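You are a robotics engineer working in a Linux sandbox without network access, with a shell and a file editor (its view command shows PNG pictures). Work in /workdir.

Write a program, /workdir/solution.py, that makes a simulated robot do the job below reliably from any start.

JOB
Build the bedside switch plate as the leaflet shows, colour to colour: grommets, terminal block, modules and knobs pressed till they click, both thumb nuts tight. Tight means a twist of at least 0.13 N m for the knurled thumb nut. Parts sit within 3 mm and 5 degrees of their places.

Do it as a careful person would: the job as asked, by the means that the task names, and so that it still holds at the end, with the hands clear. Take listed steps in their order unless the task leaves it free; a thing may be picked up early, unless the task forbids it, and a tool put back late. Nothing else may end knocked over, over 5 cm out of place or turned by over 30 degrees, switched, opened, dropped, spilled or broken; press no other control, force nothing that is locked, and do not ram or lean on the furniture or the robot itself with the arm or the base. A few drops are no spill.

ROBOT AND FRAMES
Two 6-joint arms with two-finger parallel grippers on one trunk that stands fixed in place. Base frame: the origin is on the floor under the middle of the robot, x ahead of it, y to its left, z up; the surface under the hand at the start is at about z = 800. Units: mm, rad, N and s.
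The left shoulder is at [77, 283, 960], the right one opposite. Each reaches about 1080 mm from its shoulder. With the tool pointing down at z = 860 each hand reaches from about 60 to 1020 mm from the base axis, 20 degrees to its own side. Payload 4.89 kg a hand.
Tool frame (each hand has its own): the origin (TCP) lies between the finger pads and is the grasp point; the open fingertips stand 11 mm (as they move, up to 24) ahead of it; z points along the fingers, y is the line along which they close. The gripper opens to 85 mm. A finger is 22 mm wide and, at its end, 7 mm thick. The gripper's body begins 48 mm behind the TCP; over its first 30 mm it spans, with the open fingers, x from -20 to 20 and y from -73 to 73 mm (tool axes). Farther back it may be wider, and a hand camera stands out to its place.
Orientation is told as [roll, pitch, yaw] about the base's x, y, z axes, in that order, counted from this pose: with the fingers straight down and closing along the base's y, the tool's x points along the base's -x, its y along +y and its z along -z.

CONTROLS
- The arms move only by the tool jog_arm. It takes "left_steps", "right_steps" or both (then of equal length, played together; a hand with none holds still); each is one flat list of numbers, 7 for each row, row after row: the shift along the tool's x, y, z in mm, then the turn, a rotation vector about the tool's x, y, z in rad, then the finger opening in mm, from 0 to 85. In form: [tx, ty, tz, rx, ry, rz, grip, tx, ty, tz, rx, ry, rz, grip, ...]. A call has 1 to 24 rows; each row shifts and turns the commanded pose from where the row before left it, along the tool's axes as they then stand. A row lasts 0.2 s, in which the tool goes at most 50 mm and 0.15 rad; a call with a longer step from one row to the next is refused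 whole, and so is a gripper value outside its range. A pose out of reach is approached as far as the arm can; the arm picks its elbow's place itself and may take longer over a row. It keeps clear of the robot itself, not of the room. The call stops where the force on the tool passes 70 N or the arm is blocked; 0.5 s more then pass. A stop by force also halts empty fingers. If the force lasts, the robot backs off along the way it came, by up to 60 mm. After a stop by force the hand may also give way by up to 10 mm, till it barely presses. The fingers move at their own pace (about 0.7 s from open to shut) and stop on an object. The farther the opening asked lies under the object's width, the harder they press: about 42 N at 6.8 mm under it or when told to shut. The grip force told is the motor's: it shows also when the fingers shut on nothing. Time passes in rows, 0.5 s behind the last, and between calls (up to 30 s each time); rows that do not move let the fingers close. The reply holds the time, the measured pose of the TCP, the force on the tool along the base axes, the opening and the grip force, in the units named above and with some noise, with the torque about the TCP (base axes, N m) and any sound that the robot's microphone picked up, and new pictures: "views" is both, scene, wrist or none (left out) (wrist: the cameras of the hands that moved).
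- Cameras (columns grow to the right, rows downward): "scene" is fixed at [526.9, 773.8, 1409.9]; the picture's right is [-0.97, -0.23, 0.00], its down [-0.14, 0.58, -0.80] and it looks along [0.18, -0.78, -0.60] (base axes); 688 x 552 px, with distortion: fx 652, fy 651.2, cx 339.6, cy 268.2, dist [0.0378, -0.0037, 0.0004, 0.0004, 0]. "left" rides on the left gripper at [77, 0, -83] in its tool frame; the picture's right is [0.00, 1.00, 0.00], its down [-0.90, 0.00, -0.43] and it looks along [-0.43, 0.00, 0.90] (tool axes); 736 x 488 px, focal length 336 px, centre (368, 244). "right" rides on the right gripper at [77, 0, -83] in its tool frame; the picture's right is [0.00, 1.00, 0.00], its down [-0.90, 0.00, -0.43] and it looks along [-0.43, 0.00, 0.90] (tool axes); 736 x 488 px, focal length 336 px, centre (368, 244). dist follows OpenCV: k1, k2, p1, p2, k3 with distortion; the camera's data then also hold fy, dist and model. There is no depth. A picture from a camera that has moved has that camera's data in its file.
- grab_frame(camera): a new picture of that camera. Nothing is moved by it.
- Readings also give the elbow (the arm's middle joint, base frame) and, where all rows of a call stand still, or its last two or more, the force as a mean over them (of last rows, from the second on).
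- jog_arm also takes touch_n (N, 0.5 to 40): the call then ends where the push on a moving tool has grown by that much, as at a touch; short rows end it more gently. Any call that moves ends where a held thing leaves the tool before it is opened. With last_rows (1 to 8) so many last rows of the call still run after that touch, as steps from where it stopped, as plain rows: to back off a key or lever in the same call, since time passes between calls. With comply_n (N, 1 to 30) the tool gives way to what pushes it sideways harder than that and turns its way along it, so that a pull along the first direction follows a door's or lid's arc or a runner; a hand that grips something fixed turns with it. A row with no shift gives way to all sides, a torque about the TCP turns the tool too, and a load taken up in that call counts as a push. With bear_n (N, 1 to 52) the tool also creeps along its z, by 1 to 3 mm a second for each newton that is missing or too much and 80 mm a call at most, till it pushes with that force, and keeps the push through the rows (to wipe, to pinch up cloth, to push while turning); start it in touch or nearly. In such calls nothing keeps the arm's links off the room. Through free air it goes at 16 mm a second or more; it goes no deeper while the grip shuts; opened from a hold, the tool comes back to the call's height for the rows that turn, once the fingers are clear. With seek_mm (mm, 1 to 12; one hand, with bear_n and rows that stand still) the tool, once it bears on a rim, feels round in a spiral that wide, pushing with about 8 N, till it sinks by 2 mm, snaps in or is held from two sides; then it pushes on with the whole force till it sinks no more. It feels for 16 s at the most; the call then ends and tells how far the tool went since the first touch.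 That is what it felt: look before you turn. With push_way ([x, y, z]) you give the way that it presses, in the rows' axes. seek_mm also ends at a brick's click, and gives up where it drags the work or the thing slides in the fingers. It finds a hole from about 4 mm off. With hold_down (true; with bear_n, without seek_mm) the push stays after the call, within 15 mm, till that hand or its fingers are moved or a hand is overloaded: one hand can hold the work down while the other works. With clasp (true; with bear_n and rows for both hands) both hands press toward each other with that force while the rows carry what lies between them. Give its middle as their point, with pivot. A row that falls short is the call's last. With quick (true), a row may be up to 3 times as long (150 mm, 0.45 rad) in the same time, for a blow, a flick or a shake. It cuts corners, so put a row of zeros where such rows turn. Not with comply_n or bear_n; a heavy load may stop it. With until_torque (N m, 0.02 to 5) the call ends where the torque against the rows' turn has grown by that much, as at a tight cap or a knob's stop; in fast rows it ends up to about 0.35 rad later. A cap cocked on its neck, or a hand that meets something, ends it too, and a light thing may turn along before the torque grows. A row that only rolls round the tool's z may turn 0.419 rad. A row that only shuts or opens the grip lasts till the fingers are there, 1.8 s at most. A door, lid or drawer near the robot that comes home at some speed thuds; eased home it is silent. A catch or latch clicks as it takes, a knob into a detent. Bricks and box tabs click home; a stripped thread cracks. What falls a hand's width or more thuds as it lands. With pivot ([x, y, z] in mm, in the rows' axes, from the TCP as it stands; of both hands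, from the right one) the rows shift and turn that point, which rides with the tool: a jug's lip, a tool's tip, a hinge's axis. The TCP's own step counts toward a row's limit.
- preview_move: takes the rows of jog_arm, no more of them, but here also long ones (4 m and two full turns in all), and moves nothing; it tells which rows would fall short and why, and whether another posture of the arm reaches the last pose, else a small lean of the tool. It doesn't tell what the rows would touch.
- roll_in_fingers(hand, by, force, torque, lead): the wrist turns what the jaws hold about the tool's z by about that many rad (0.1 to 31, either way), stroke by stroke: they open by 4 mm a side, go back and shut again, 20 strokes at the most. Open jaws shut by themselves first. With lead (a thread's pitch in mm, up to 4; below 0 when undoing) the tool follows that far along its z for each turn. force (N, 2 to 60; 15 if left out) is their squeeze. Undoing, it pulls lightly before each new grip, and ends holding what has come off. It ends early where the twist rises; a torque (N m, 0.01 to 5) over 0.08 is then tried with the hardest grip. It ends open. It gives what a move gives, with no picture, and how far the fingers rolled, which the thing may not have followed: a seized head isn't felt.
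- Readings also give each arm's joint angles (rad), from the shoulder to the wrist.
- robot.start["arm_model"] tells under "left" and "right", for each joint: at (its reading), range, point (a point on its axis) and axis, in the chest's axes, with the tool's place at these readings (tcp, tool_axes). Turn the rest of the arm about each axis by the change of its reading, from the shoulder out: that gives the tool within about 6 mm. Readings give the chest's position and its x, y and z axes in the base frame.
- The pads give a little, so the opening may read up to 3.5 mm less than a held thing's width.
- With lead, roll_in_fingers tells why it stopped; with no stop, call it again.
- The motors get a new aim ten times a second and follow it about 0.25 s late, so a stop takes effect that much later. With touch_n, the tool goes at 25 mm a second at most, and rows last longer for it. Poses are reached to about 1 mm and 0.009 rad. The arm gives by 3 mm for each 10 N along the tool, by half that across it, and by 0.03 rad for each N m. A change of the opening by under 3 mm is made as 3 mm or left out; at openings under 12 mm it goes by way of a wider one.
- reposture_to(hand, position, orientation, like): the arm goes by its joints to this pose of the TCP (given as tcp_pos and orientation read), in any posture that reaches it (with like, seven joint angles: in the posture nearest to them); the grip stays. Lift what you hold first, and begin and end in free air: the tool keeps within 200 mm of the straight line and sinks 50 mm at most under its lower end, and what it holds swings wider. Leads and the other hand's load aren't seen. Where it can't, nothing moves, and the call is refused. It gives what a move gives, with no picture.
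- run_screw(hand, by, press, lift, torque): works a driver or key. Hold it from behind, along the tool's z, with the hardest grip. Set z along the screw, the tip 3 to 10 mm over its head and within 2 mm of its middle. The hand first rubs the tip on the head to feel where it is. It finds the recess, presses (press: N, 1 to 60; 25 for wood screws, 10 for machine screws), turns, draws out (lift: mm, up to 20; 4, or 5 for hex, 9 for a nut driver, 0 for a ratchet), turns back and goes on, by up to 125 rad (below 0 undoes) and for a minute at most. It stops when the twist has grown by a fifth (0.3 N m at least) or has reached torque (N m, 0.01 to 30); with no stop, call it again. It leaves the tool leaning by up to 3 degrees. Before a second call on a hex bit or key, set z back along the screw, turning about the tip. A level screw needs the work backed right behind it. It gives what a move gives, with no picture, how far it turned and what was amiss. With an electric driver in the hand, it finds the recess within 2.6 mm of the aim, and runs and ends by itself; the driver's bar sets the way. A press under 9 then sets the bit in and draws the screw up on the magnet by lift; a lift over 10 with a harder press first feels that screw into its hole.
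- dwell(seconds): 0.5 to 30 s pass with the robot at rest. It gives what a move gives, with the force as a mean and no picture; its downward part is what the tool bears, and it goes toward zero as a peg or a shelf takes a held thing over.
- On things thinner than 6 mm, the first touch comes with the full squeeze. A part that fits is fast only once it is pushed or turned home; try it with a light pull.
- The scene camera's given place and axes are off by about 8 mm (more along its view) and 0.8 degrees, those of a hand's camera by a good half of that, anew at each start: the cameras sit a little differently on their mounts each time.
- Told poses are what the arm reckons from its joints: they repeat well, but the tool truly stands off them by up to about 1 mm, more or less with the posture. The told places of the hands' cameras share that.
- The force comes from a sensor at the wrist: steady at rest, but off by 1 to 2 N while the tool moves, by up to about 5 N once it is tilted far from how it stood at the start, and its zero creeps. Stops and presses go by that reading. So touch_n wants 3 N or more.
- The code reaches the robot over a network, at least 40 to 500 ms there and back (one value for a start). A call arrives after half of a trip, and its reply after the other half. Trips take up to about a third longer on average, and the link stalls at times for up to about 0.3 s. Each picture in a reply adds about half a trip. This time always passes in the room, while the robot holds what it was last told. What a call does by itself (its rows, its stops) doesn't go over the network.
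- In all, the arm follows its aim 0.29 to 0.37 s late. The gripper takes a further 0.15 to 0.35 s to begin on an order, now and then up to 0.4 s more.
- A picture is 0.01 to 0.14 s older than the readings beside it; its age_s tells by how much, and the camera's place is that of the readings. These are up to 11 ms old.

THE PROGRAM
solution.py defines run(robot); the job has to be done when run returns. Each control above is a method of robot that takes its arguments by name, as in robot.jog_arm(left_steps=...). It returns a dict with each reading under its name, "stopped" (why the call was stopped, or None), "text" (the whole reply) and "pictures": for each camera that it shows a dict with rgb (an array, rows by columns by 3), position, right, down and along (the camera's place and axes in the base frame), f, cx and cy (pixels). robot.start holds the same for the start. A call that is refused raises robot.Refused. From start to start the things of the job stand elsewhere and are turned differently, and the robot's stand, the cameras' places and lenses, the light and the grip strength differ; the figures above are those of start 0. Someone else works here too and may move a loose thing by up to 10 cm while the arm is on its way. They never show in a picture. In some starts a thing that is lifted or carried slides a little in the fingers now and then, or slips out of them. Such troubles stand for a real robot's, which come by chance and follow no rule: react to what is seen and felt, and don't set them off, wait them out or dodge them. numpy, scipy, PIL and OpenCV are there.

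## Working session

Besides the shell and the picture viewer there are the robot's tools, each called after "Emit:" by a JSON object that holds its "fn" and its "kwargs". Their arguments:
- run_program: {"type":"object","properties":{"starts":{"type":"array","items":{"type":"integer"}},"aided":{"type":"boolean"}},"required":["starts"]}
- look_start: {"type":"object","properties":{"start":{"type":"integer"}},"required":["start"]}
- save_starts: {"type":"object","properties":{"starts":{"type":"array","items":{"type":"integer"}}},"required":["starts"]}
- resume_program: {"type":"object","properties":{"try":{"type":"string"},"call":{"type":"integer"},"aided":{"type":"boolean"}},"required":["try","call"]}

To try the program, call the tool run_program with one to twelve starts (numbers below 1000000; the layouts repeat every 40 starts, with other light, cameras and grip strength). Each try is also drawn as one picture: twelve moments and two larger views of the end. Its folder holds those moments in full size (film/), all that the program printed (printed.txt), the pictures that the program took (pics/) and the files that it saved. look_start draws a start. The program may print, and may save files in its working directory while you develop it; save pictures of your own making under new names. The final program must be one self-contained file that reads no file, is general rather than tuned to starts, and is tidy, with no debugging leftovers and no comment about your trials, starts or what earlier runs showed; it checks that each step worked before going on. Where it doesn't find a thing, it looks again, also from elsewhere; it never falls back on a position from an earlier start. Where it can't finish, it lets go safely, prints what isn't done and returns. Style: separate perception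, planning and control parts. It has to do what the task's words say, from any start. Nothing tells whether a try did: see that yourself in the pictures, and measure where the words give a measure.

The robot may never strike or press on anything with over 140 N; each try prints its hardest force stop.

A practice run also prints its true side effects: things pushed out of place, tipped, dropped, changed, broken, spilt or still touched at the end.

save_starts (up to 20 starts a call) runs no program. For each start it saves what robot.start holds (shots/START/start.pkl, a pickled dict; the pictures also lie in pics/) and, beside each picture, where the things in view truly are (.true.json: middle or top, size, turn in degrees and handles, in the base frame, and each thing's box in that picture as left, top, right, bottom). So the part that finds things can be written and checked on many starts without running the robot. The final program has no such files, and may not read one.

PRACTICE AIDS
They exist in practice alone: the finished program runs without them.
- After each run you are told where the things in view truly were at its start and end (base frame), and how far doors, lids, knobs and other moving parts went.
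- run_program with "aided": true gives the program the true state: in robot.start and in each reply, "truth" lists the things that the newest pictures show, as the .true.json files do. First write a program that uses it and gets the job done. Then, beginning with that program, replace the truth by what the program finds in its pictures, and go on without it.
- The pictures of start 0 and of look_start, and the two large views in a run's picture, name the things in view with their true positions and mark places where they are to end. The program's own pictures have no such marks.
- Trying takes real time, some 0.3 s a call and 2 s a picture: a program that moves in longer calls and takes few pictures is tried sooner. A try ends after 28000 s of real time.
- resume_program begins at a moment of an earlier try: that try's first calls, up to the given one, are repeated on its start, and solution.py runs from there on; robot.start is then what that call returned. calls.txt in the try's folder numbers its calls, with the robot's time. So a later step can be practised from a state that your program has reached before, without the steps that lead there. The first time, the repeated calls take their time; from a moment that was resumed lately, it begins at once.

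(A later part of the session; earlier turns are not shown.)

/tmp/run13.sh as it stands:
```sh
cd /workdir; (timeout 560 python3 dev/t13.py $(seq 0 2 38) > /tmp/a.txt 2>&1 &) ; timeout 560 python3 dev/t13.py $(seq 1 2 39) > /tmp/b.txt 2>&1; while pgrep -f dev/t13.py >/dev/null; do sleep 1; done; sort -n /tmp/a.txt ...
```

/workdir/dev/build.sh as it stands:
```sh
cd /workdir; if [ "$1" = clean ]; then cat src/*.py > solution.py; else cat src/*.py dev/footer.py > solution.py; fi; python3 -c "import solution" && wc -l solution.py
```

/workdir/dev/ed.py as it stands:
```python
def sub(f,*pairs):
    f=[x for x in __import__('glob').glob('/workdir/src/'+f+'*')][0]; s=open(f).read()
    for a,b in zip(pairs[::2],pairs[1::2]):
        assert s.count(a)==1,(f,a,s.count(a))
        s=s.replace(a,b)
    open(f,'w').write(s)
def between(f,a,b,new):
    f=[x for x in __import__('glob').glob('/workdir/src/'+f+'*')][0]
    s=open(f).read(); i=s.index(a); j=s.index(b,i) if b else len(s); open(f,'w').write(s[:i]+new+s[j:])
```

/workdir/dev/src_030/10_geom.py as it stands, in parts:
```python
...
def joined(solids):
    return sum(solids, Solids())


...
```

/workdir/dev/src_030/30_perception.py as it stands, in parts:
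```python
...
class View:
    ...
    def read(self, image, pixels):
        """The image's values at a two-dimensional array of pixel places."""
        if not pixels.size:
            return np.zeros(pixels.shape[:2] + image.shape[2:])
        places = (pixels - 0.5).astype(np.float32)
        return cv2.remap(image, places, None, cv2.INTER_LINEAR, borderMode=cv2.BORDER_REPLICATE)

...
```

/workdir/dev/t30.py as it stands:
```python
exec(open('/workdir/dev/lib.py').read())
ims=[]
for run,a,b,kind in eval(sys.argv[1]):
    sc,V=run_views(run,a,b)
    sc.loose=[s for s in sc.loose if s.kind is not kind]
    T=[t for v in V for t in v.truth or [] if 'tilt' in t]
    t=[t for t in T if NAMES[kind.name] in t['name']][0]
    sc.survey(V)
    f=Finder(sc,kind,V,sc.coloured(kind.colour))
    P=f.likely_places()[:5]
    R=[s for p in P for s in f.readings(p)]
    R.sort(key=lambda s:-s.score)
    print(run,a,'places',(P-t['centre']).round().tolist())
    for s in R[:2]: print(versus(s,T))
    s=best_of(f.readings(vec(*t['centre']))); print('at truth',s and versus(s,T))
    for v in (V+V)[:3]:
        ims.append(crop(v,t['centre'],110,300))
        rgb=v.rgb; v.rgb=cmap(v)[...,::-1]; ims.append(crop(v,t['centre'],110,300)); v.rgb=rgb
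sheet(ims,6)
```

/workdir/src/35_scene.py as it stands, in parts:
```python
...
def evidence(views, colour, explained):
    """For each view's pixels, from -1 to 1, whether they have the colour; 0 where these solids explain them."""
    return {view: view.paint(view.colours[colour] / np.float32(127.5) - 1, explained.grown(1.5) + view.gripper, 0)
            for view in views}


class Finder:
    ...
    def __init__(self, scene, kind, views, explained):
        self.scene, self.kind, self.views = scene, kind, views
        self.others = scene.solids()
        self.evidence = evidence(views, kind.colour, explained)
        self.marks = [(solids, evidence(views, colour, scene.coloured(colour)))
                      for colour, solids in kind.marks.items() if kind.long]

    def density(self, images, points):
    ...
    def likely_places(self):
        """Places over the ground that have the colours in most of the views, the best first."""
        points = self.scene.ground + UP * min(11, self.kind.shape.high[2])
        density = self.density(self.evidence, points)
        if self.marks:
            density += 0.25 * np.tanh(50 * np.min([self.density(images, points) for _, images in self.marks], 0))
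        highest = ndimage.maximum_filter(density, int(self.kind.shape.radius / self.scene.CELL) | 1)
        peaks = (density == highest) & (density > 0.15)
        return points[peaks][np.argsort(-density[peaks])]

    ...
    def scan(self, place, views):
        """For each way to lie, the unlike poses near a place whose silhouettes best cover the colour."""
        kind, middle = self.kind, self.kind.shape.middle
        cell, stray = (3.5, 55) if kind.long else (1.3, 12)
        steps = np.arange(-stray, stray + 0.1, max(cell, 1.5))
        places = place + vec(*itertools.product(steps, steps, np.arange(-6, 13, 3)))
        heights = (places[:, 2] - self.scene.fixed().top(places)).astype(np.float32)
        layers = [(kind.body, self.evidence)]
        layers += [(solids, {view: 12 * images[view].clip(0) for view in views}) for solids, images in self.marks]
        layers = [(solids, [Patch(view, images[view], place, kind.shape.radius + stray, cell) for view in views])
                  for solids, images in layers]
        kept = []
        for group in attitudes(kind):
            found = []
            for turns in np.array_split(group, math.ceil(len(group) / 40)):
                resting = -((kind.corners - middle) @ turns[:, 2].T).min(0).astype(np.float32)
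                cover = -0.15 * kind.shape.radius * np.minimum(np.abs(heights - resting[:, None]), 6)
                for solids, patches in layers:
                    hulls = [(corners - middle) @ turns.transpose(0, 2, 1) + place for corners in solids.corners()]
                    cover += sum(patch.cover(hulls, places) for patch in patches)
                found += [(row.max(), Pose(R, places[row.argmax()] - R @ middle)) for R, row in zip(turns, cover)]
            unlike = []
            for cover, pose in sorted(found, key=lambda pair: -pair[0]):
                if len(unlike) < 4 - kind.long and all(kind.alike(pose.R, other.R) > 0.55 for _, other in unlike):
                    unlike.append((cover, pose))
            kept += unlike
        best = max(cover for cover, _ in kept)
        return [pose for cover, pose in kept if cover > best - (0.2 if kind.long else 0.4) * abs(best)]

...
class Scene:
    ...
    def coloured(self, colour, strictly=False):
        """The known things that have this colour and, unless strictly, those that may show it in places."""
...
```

View /workdir/pics/m.png

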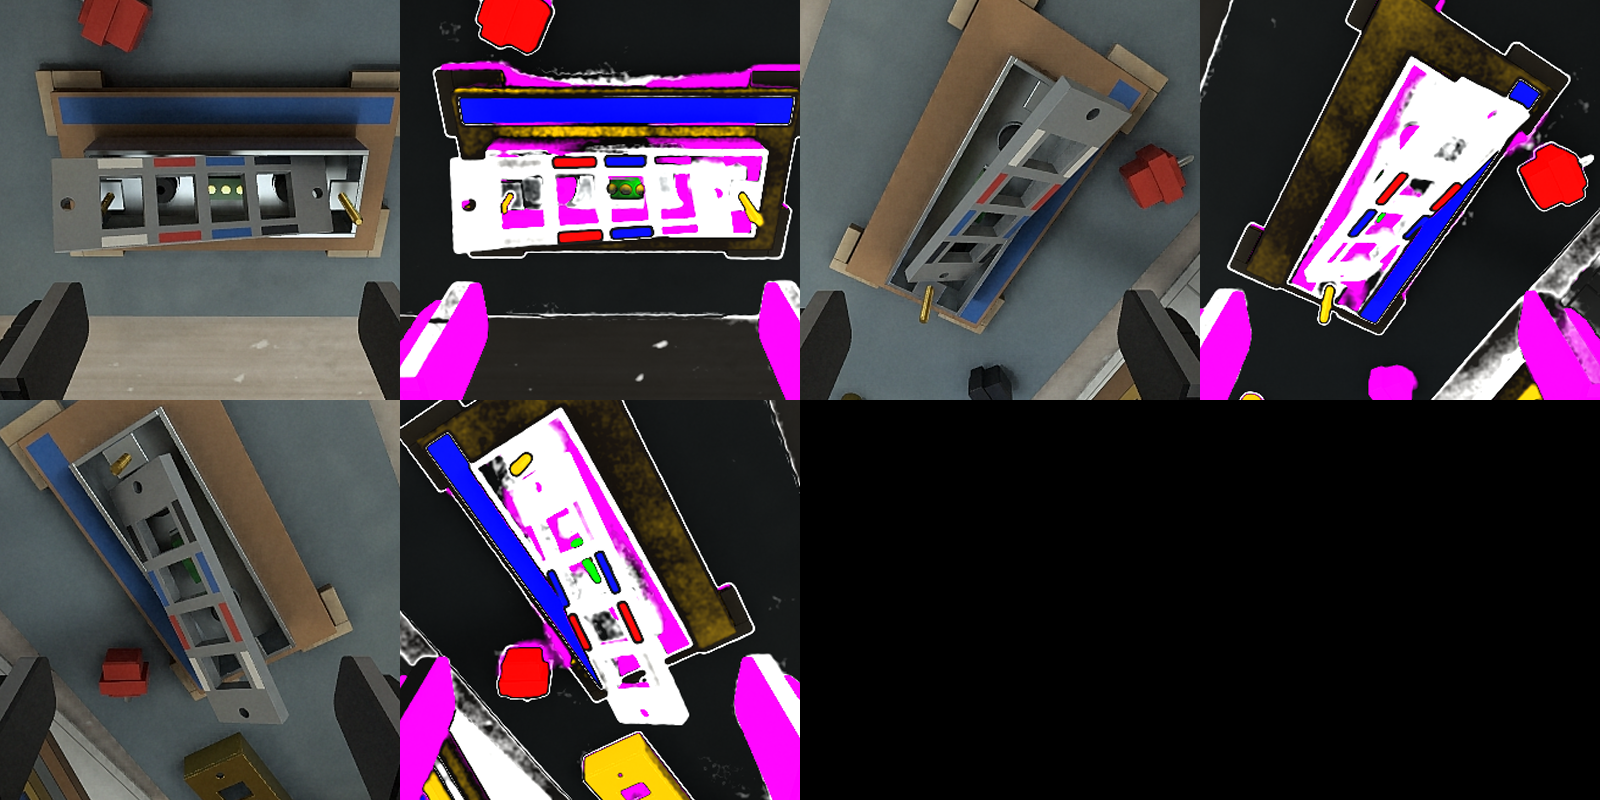

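```bash
cd /workdir; export OMP_NUM_THREADS=1; cat > /tmp/e.py <<'EOF'
exec(open('/workdir/dev/ed.py').read())
sub('35','''        self.marks = [(solids, evidence(views, colour, scene.coloured(colour)))
                      for colour, solids in kind.marks.items() if kind.long]
''','''        self.marks = [evidence(views, colour, scene.coloured(colour)) for colour in kind.marks if kind.long]
''')
sub('35','''for _, images in self.marks], 0))''','''for images in self.marks], 0))''')
sub('35','''        layers += [(solids, {view: 12 * images[view].clip(0) for view in views}) for solids, images in self.marks]
''','''        if self.marks:
            marked = {view: 10 * sum(images[view].clip(0) for images in self.marks) for view in views}
            layers.append((joined(kind.marks.values()), marked))
''')
EOF
python3 /tmp/e.py; (python3 dev/perch.py 0 1 7 8 9 10 11 12 | cut -c1-130) & python3 dev/t30.py "[('030_start62',103,108,FRAME),('030_start62',109,114,FRAME),('030_start71',95,98,FRAME),('030_start71',99,105,FRAME),('030_start71',229,235,FRAME)]" > /tmp/c.txt; wait; cat /tmp/c.txt
```

```text
0 024_start43 188 3 18.0s grid frame     sc 1.05 e 0.70 f 0.81 tilt  38 ( 37) d [ 1.4 -1.1  2.1]  | plan 1.3s ('right', True, 54, 
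1 023_start62 157 2 12.9s grid frame     sc 1.31 e 0.82 f 0.81 tilt   0 (  0) d [0.7 0.6 0.9]  | plan 0.2s ('left', True, 0, np.fl
7 028_start42 78 3 15.5s grid frame     sc 1.16 e 0.76 f 0.72 tilt  21 ( 21) d [-0.6 -0.8  0.3]  | plan 0.1s ('left', True, 18, np
8 028_start43 78 3 17.1s grid frame     sc 1.18 e 0.79 f 0.81 tilt  27 ( 26) d [ 1.4 -0.8  1.8]  | plan 1.7s ('left', True, 38, np
9 028_start62 80 3 18.1s grid frame     sc 1.19 e 0.79 f 0.78 tilt  26 ( 26) d [0.9 0.1 0. ]  | plan 1.3s ('left', True, 8, np.flo
10 028_start45 77 3 20.9s grid frame     sc 1.21 e 0.81 f 0.78 tilt  25 ( 25) d [-0.2 -0.3  0.2]  | plan 0.1s ('left', True, 23, n
11 028_start47 80 3 21.8s grid frame     sc 1.28 e 0.77 f 0.78 tilt   0 (  0) d [-0.4 -0.1 -0.3]  | plan 0.1s ('left', True, 8, np
12 028_start52 88 3 20.3s grid frame     sc 1.19 e 0.77 f 0.84 tilt   0 (  0) d [-0.7  0.1  0.1]  | plan 0.3s ('left', True, 0, np
030_start62 103 places [[220.0, 219.0, -21.0], [1.0, 21.0, -9.0]]
grid frame     sc 0.93 e 0.83 f 0.11 tilt  34 ( 34) d [ 1.4 -0.4  0.9] 
grid frame     sc 0.85 e 0.84 f 0.09 tilt 146 ( 34) d [ 1.3 -0.4  0.9] BAD
at truth grid frame     sc 0.93 e 0.83 f 0.11 tilt  34 ( 34) d [ 1.4 -0.4  0.9] 
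030_start62 109 places [[221.0, 258.0, -21.0], [-37.0, 288.0, -9.0], [1.0, 9.0, -9.0]]
grid frame     sc 0.87 e 0.75 f 0.14 tilt  34 ( 34) d [ 1.7 -0.3  1.1] 
grid frame     sc 0.77 e 0.76 f 0.12 tilt 146 ( 34) d [ 1.7 -0.3  1.1] BAD
at truth grid frame     sc 0.87 e 0.75 f 0.14 tilt  34 ( 34) d [ 1.7 -0.3  1.1] 
030_start71 95 places [[17.0, 1.0, -5.0], [79.0, -173.0, -17.0]]
grid frame     sc 1.11 e 0.77 f 0.56 tilt  25 ( 25) d [-0.9  1.   0.3] 
grid frame     sc 0.98 e 0.76 f 0.54 tilt 155 ( 25) d [-0.9  1.   0.2] BAD
at truth grid frame     sc 1.11 e 0.77 f 0.56 tilt  25 ( 25) d [-0.9  1.   0.3] 
030_start71 99 places [[8.0, 1.0, -5.0]]
grid frame     sc 1.05 e 0.73 f 0.50 tilt  24 ( 25) d [-1.1  0.9  0.1] 
grid frame     sc 0.92 e 0.72 f 0.48 tilt 156 ( 25) d [-1.1  0.9  0.1] BAD
at truth grid frame     sc 1.05 e 0.73 f 0.50 tilt  24 ( 25) d [-1.1  0.9  0.1] 
030_start71 229 places [[-0.0, 3.0, 0.0], [-480.0, 331.0, -12.0]]
grid frame     sc 1.24 e 0.80 f 0.54 tilt   3 (  3) d [-1.1  0.8  0.1] 
grid frame     sc 1.24 e 0.80 f 0.54 tilt   3 (  3) d [-1.1  0.8  0.1] 
at truth grid frame     sc 1.24 e 0.80 f 0.54 tilt   3 (  3) d [-1.1  0.8  0.1] 
```

```bash
cd /workdir; export OMP_NUM_THREADS=1; bash /tmp/run13.sh
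```

```text
0 [750.  90.] 8s max 1.7 rocs:R30/60 R redd:L L53/38 L blud:L53/38 L chac:L L38/53 L facf:L thun:L L30/60 L thun:L redk:L bluk:R 
1 [850.  40.] 11s max 1.7 grog:L7/7 rocs:R45/45 L8/8 redd:L8/8 L38/53 L blud:R R30/60 R8/8 chac:R38/53 R8/8 facf:L thun:L L60/30 L thun:R redk:R R30/60 L bluk:R7/7 
2 [700.  40.] 5s max 1.0 rocs:L45/45 R redd:R R30/60 R blud:R53/38 R chac:R38/53 R facf:L thun:R thun:R redk:R bluk:R 
3 [750. -10.] 6s max 1.1 rocs:R45/45 R redd:L L30/60 L blud:R53/38 R chac:R38/53 R facf:L8/8 thun:R thun:R redk:R bluk:R 
4 [850. -60.] 7s max 2.1 grog:R grog:R terb:L8/8 grif:R23/23tw rocs:R53/38 R redd:R30/60 R blud:R45/45 R chac:R15/15 R53/38 R facf:L8/8 thun:R7/7 thun:R redk:R bluk:R 
5 [750. -10.] 5s max 0.7 rocs:R53/38 R redd:R45/45 R blud:R R45/45 R chac:R R45/45 R facf:L thun:R thun:R redk:R bluk:R 
6 [800.  90.] 10s max 1.5 rocs:Rt R45/45 L redd:L8/8 L38/53 L blud:R R45/45 L chac:R8/8 R45/45 R facf:L8/8 thun:R L thun:R redk:R7/7 bluk:R60/30 R53/38 R 
7 [800. -10.] 6s max 1.2 rocs:R R53/38 R redd:R53/38 R blud:R8/8 R45/45 R chac:R53/38 R facf:L thun:R thun:R redk:R bluk:R 
8 [700.  40.] 9s max 1.7 rocs:L45/45 R redd:R R38/53 R blud:R15/15t R38/53 R chac:R8/8t L53/38 L facf:L8/8 thun:L thun:L52/38 R53/38 R redk:R bluk:R 
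9 [850. 140.] 12s max 2.0 rocs:R15/15 L30/60 L redd:Sl(-50,0) L8/8 L53/38 L blud:R R45/45 L chac:L15/15t L53/38 L facf:L thun:L thun:L45/45 R53/38 L redk:L7/7 bluk:L 
10 [800. 140.] 7s max 1.5 rocs:R8/8 R38/53 L redd:L53/38 L blud:R R38/53 L chac:L45/45 L facf:L thun:L thun:L redk:L7/7 bluk:L 
11 [750. -10.] 7s max 1.6 rocs:R R30/60 R redd:R45/45 R blud:R45/45 R chac:R L53/38 L facf:L thun:L thun:R redk:R bluk:R 
12 [800.  90.] 7s max 1.7 rocs:R L53/38 L8/8 redd:L8/8 L53/38 L blud:L53/38 R8/8 chac:L30/60 L facf:L thun:L thun:L redk:L bluk:L 
13 [850.  40.] 11s max 3.1 grog:L7/7 rocs:R R45/45 L8/8 redd:R15/15 R53/38 L blud:R8/8 R30/60 R8/8 chac:L23/23 L53/38 L8/8 facf:L thun:L thun:R redk:R7/7 bluk:R7/7 
14 [800.  40.] 7s max 0.8 rocs:R R45/45 L redd:R30/60t R blud:R R53/38 R chac:L38/53 L facf:L thun:L thun:L52/38 R30/60 R redk:R bluk:R60/30 R53/38 R 
15 [900.  90.] 14s max 1.4 grog:L15/15 terb:L8/8 rocs:Sr(-57,57) R38/38 R53/38 L redd:R R45/45 L8/8 blud:R8/8 R38/53 L15/15 chac:R38/53 L15/15 facf:L30/30w L thun:L thun:R15/15 redk:L7/7 bluk:R8/7 R L53/38 L15/15 
16 [700. -10.] 9s max 2.1 rocs:L53/38 L redd:R R45/45 R blud:R chac:R30/30 R53/38 R facf:L thun:R thun:R redk:R bluk:R R53/38 R 
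17 [700.  40.] 4s max 0.5 rocs:L53/38 L redd:L blud:R30/60 R chac:R30/60t R facf:L thun:R thun:R redk:R bluk:R 
18 [850. -10.] 8s max 1.6 grog:R terb:L8/8 rocs:L53/38 L redd:R23/23 R53/38 R8/8 blud:R R53/38 R chac:R R53/38 R facf:L thun:R7/7 thun:R redk:R7/7 bluk:R 
19 [700. 140.] 6s max 1.9 rocs:L53/38 L redd:L45/45 L blud:R53/38 R chac:L L53/38 L facf:Lt thun:L thun:L redk:L bluk:L 
20 [800.  40.] 5s max 1.5 rocs:R53/38 L redd:L8/8 L38/53 L blud:R30/60 R chac:R30/60 R facf:L thun:R7/7 thun:R redk:R bluk:R 
21 [750.  90.] 13s max 5.4 terb:Lt rocs:R53/38 R redd:R R53/38 R blud:R L53/38 L chac:L L53/38 L facf:L thun:R7/7t thun:R redk:R bluk:R 
22 [850.  40.] 10s max 3.1 grog:L7/7 rocs:R30/60 L redd:R R45/45 L blud:R8/8 R30/60 L chac:L23/23 L38/53 L8/8 facf:L thun:L thun:R redk:R7/7 bluk:R52/38 R53/38 R7/7 
23 [750.  40.] 6s max 0.8 rocs:R R45/45 R redd:R R53/38 R blud:R30/60 R chac:R30/60 R facf:L thun:R thun:R redk:Rt L53/38 L bluk:L 
24 [750.  90.] 12s max 4.6 rocs:Sr(-40,0) R L53/38 L redd:L L45/45 L blud:R R45/45t R chac:R30/60 R facf:L thun:R7/7 thun:R redk:R bluk:Rt R45/45 R 
25 [800. -10.] 8s max 1.1 rocs:R R38/53 R redd:R8/8 L38/53 L blud:R R45/45 R chac:R R30/60 R facf:L8/8 thun:L thun:R redk:R bluk:R 
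26 [800. 140.] 6s max 1.4 rocs:R R38/53 L redd:L53/38 L blud:L53/38 L chac:L L45/45 L facf:L thun:L thun:L redk:L bluk:L 
27 [800. -10.] 5s max 1.2 rocs:R38/53 R redd:R53/38 R blud:R53/38 R chac:R8/8 L30/60 L facf:L thun:L thun:R redk:R bluk:R 
28 [700.  40.] 7s max 2.5 terb:L8/8 rocs:R R53/38 R redd:R38/53 R blud:R R45/45 R chac:R45/45 R facf:L thun:R thun:R redk:R bluk:R 
29 [700.  90.] 10s max 1.6 rocs:R53/38t R redd:R L53/38 L blud:R L53/38 L chac:L L45/45 L facf:L thun:L thun:L L60/30 L redk:L15/15t L45/45 L bluk:L 
30 [750.  90.] 8s max 1.9 rocs:L8/8 R45/45 R redd:L8/8t L30/60 L blud:R53/38 R chac:R L45/45 L facf:L thun:R7/7 thun:R redk:R bluk:R 
31 [850. -60.] 9s max 2.1 grog:R grog:R7/7 terb:R grif:R23/23tw rocs:R53/38 R redd:R38/53 R blud:R R53/38 R chac:R R53/38 R facf:L8/8 thun:R7/7 thun:R redk:R bluk:R15/15t R38/53 R 
32 [800.  90.] 5s max 1.0 rocs:R R45/45 L redd:R53/38t L blud:R30/30t R45/45 L chac:L53/38 L facf:L thun:L thun:L redk:L bluk:R 
33 [750.  90.] 6s max 1.3 rocs:R R53/38 R redd:Lt L53/38 L blud:R R53/38 R chac:L45/45t L facf:L thun:L thun:L redk:L bluk:R 
34 [800. -10.] 7s max 1.8 rocs:R38/53 R redd:L30/60 L blud:R R45/45 R chac:Rt R53/38 R facf:L thun:L thun:L redk:L bluk:R 
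35 [800.  40.] 6s max 0.9 rocs:R23/23t R45/45 L redd:L53/38 L blud:R R53/38 R chac:L30/60t L facf:L thun:R7/7 thun:R redk:R bluk:R 
36 [600. 140.] 91s max 83.9 rocs:L L38/53 L redd:L L45/45 L blud:L53/38 L chac:L L30/60 L facf:L thun:Sr(-30,0) R thun:R redk:R bluk:R 
37 [800.  90.] 7s max 1.6 rocs:R60/30t redd:L blud:R R30/60 L chac:L38/53 L facf:L thun:L L30/60 L thun:L redk:R7/7 bluk:R 
38 [850.  40.] 12s max 3.1 grog:L7/7 rocs:R R45/45 L redd:R L blud:R53/38t L chac:R30/30 R53/38 L8/8 facf:L thun:R L thun:R redk:R7/7 bluk:R7/7 
39 [800. 140.] 6s max 1.3 rocs:R8/8 R30/60 L redd:L8/8 R45/45 L blud:R38/53 L chac:L R30/60 L facf:L thun:L thun:L redk:L bluk:L 
```

```bash
cd /workdir; rm -f dev/hook.py; bash dev/build.sh
```

```text
2128 solution.py
```

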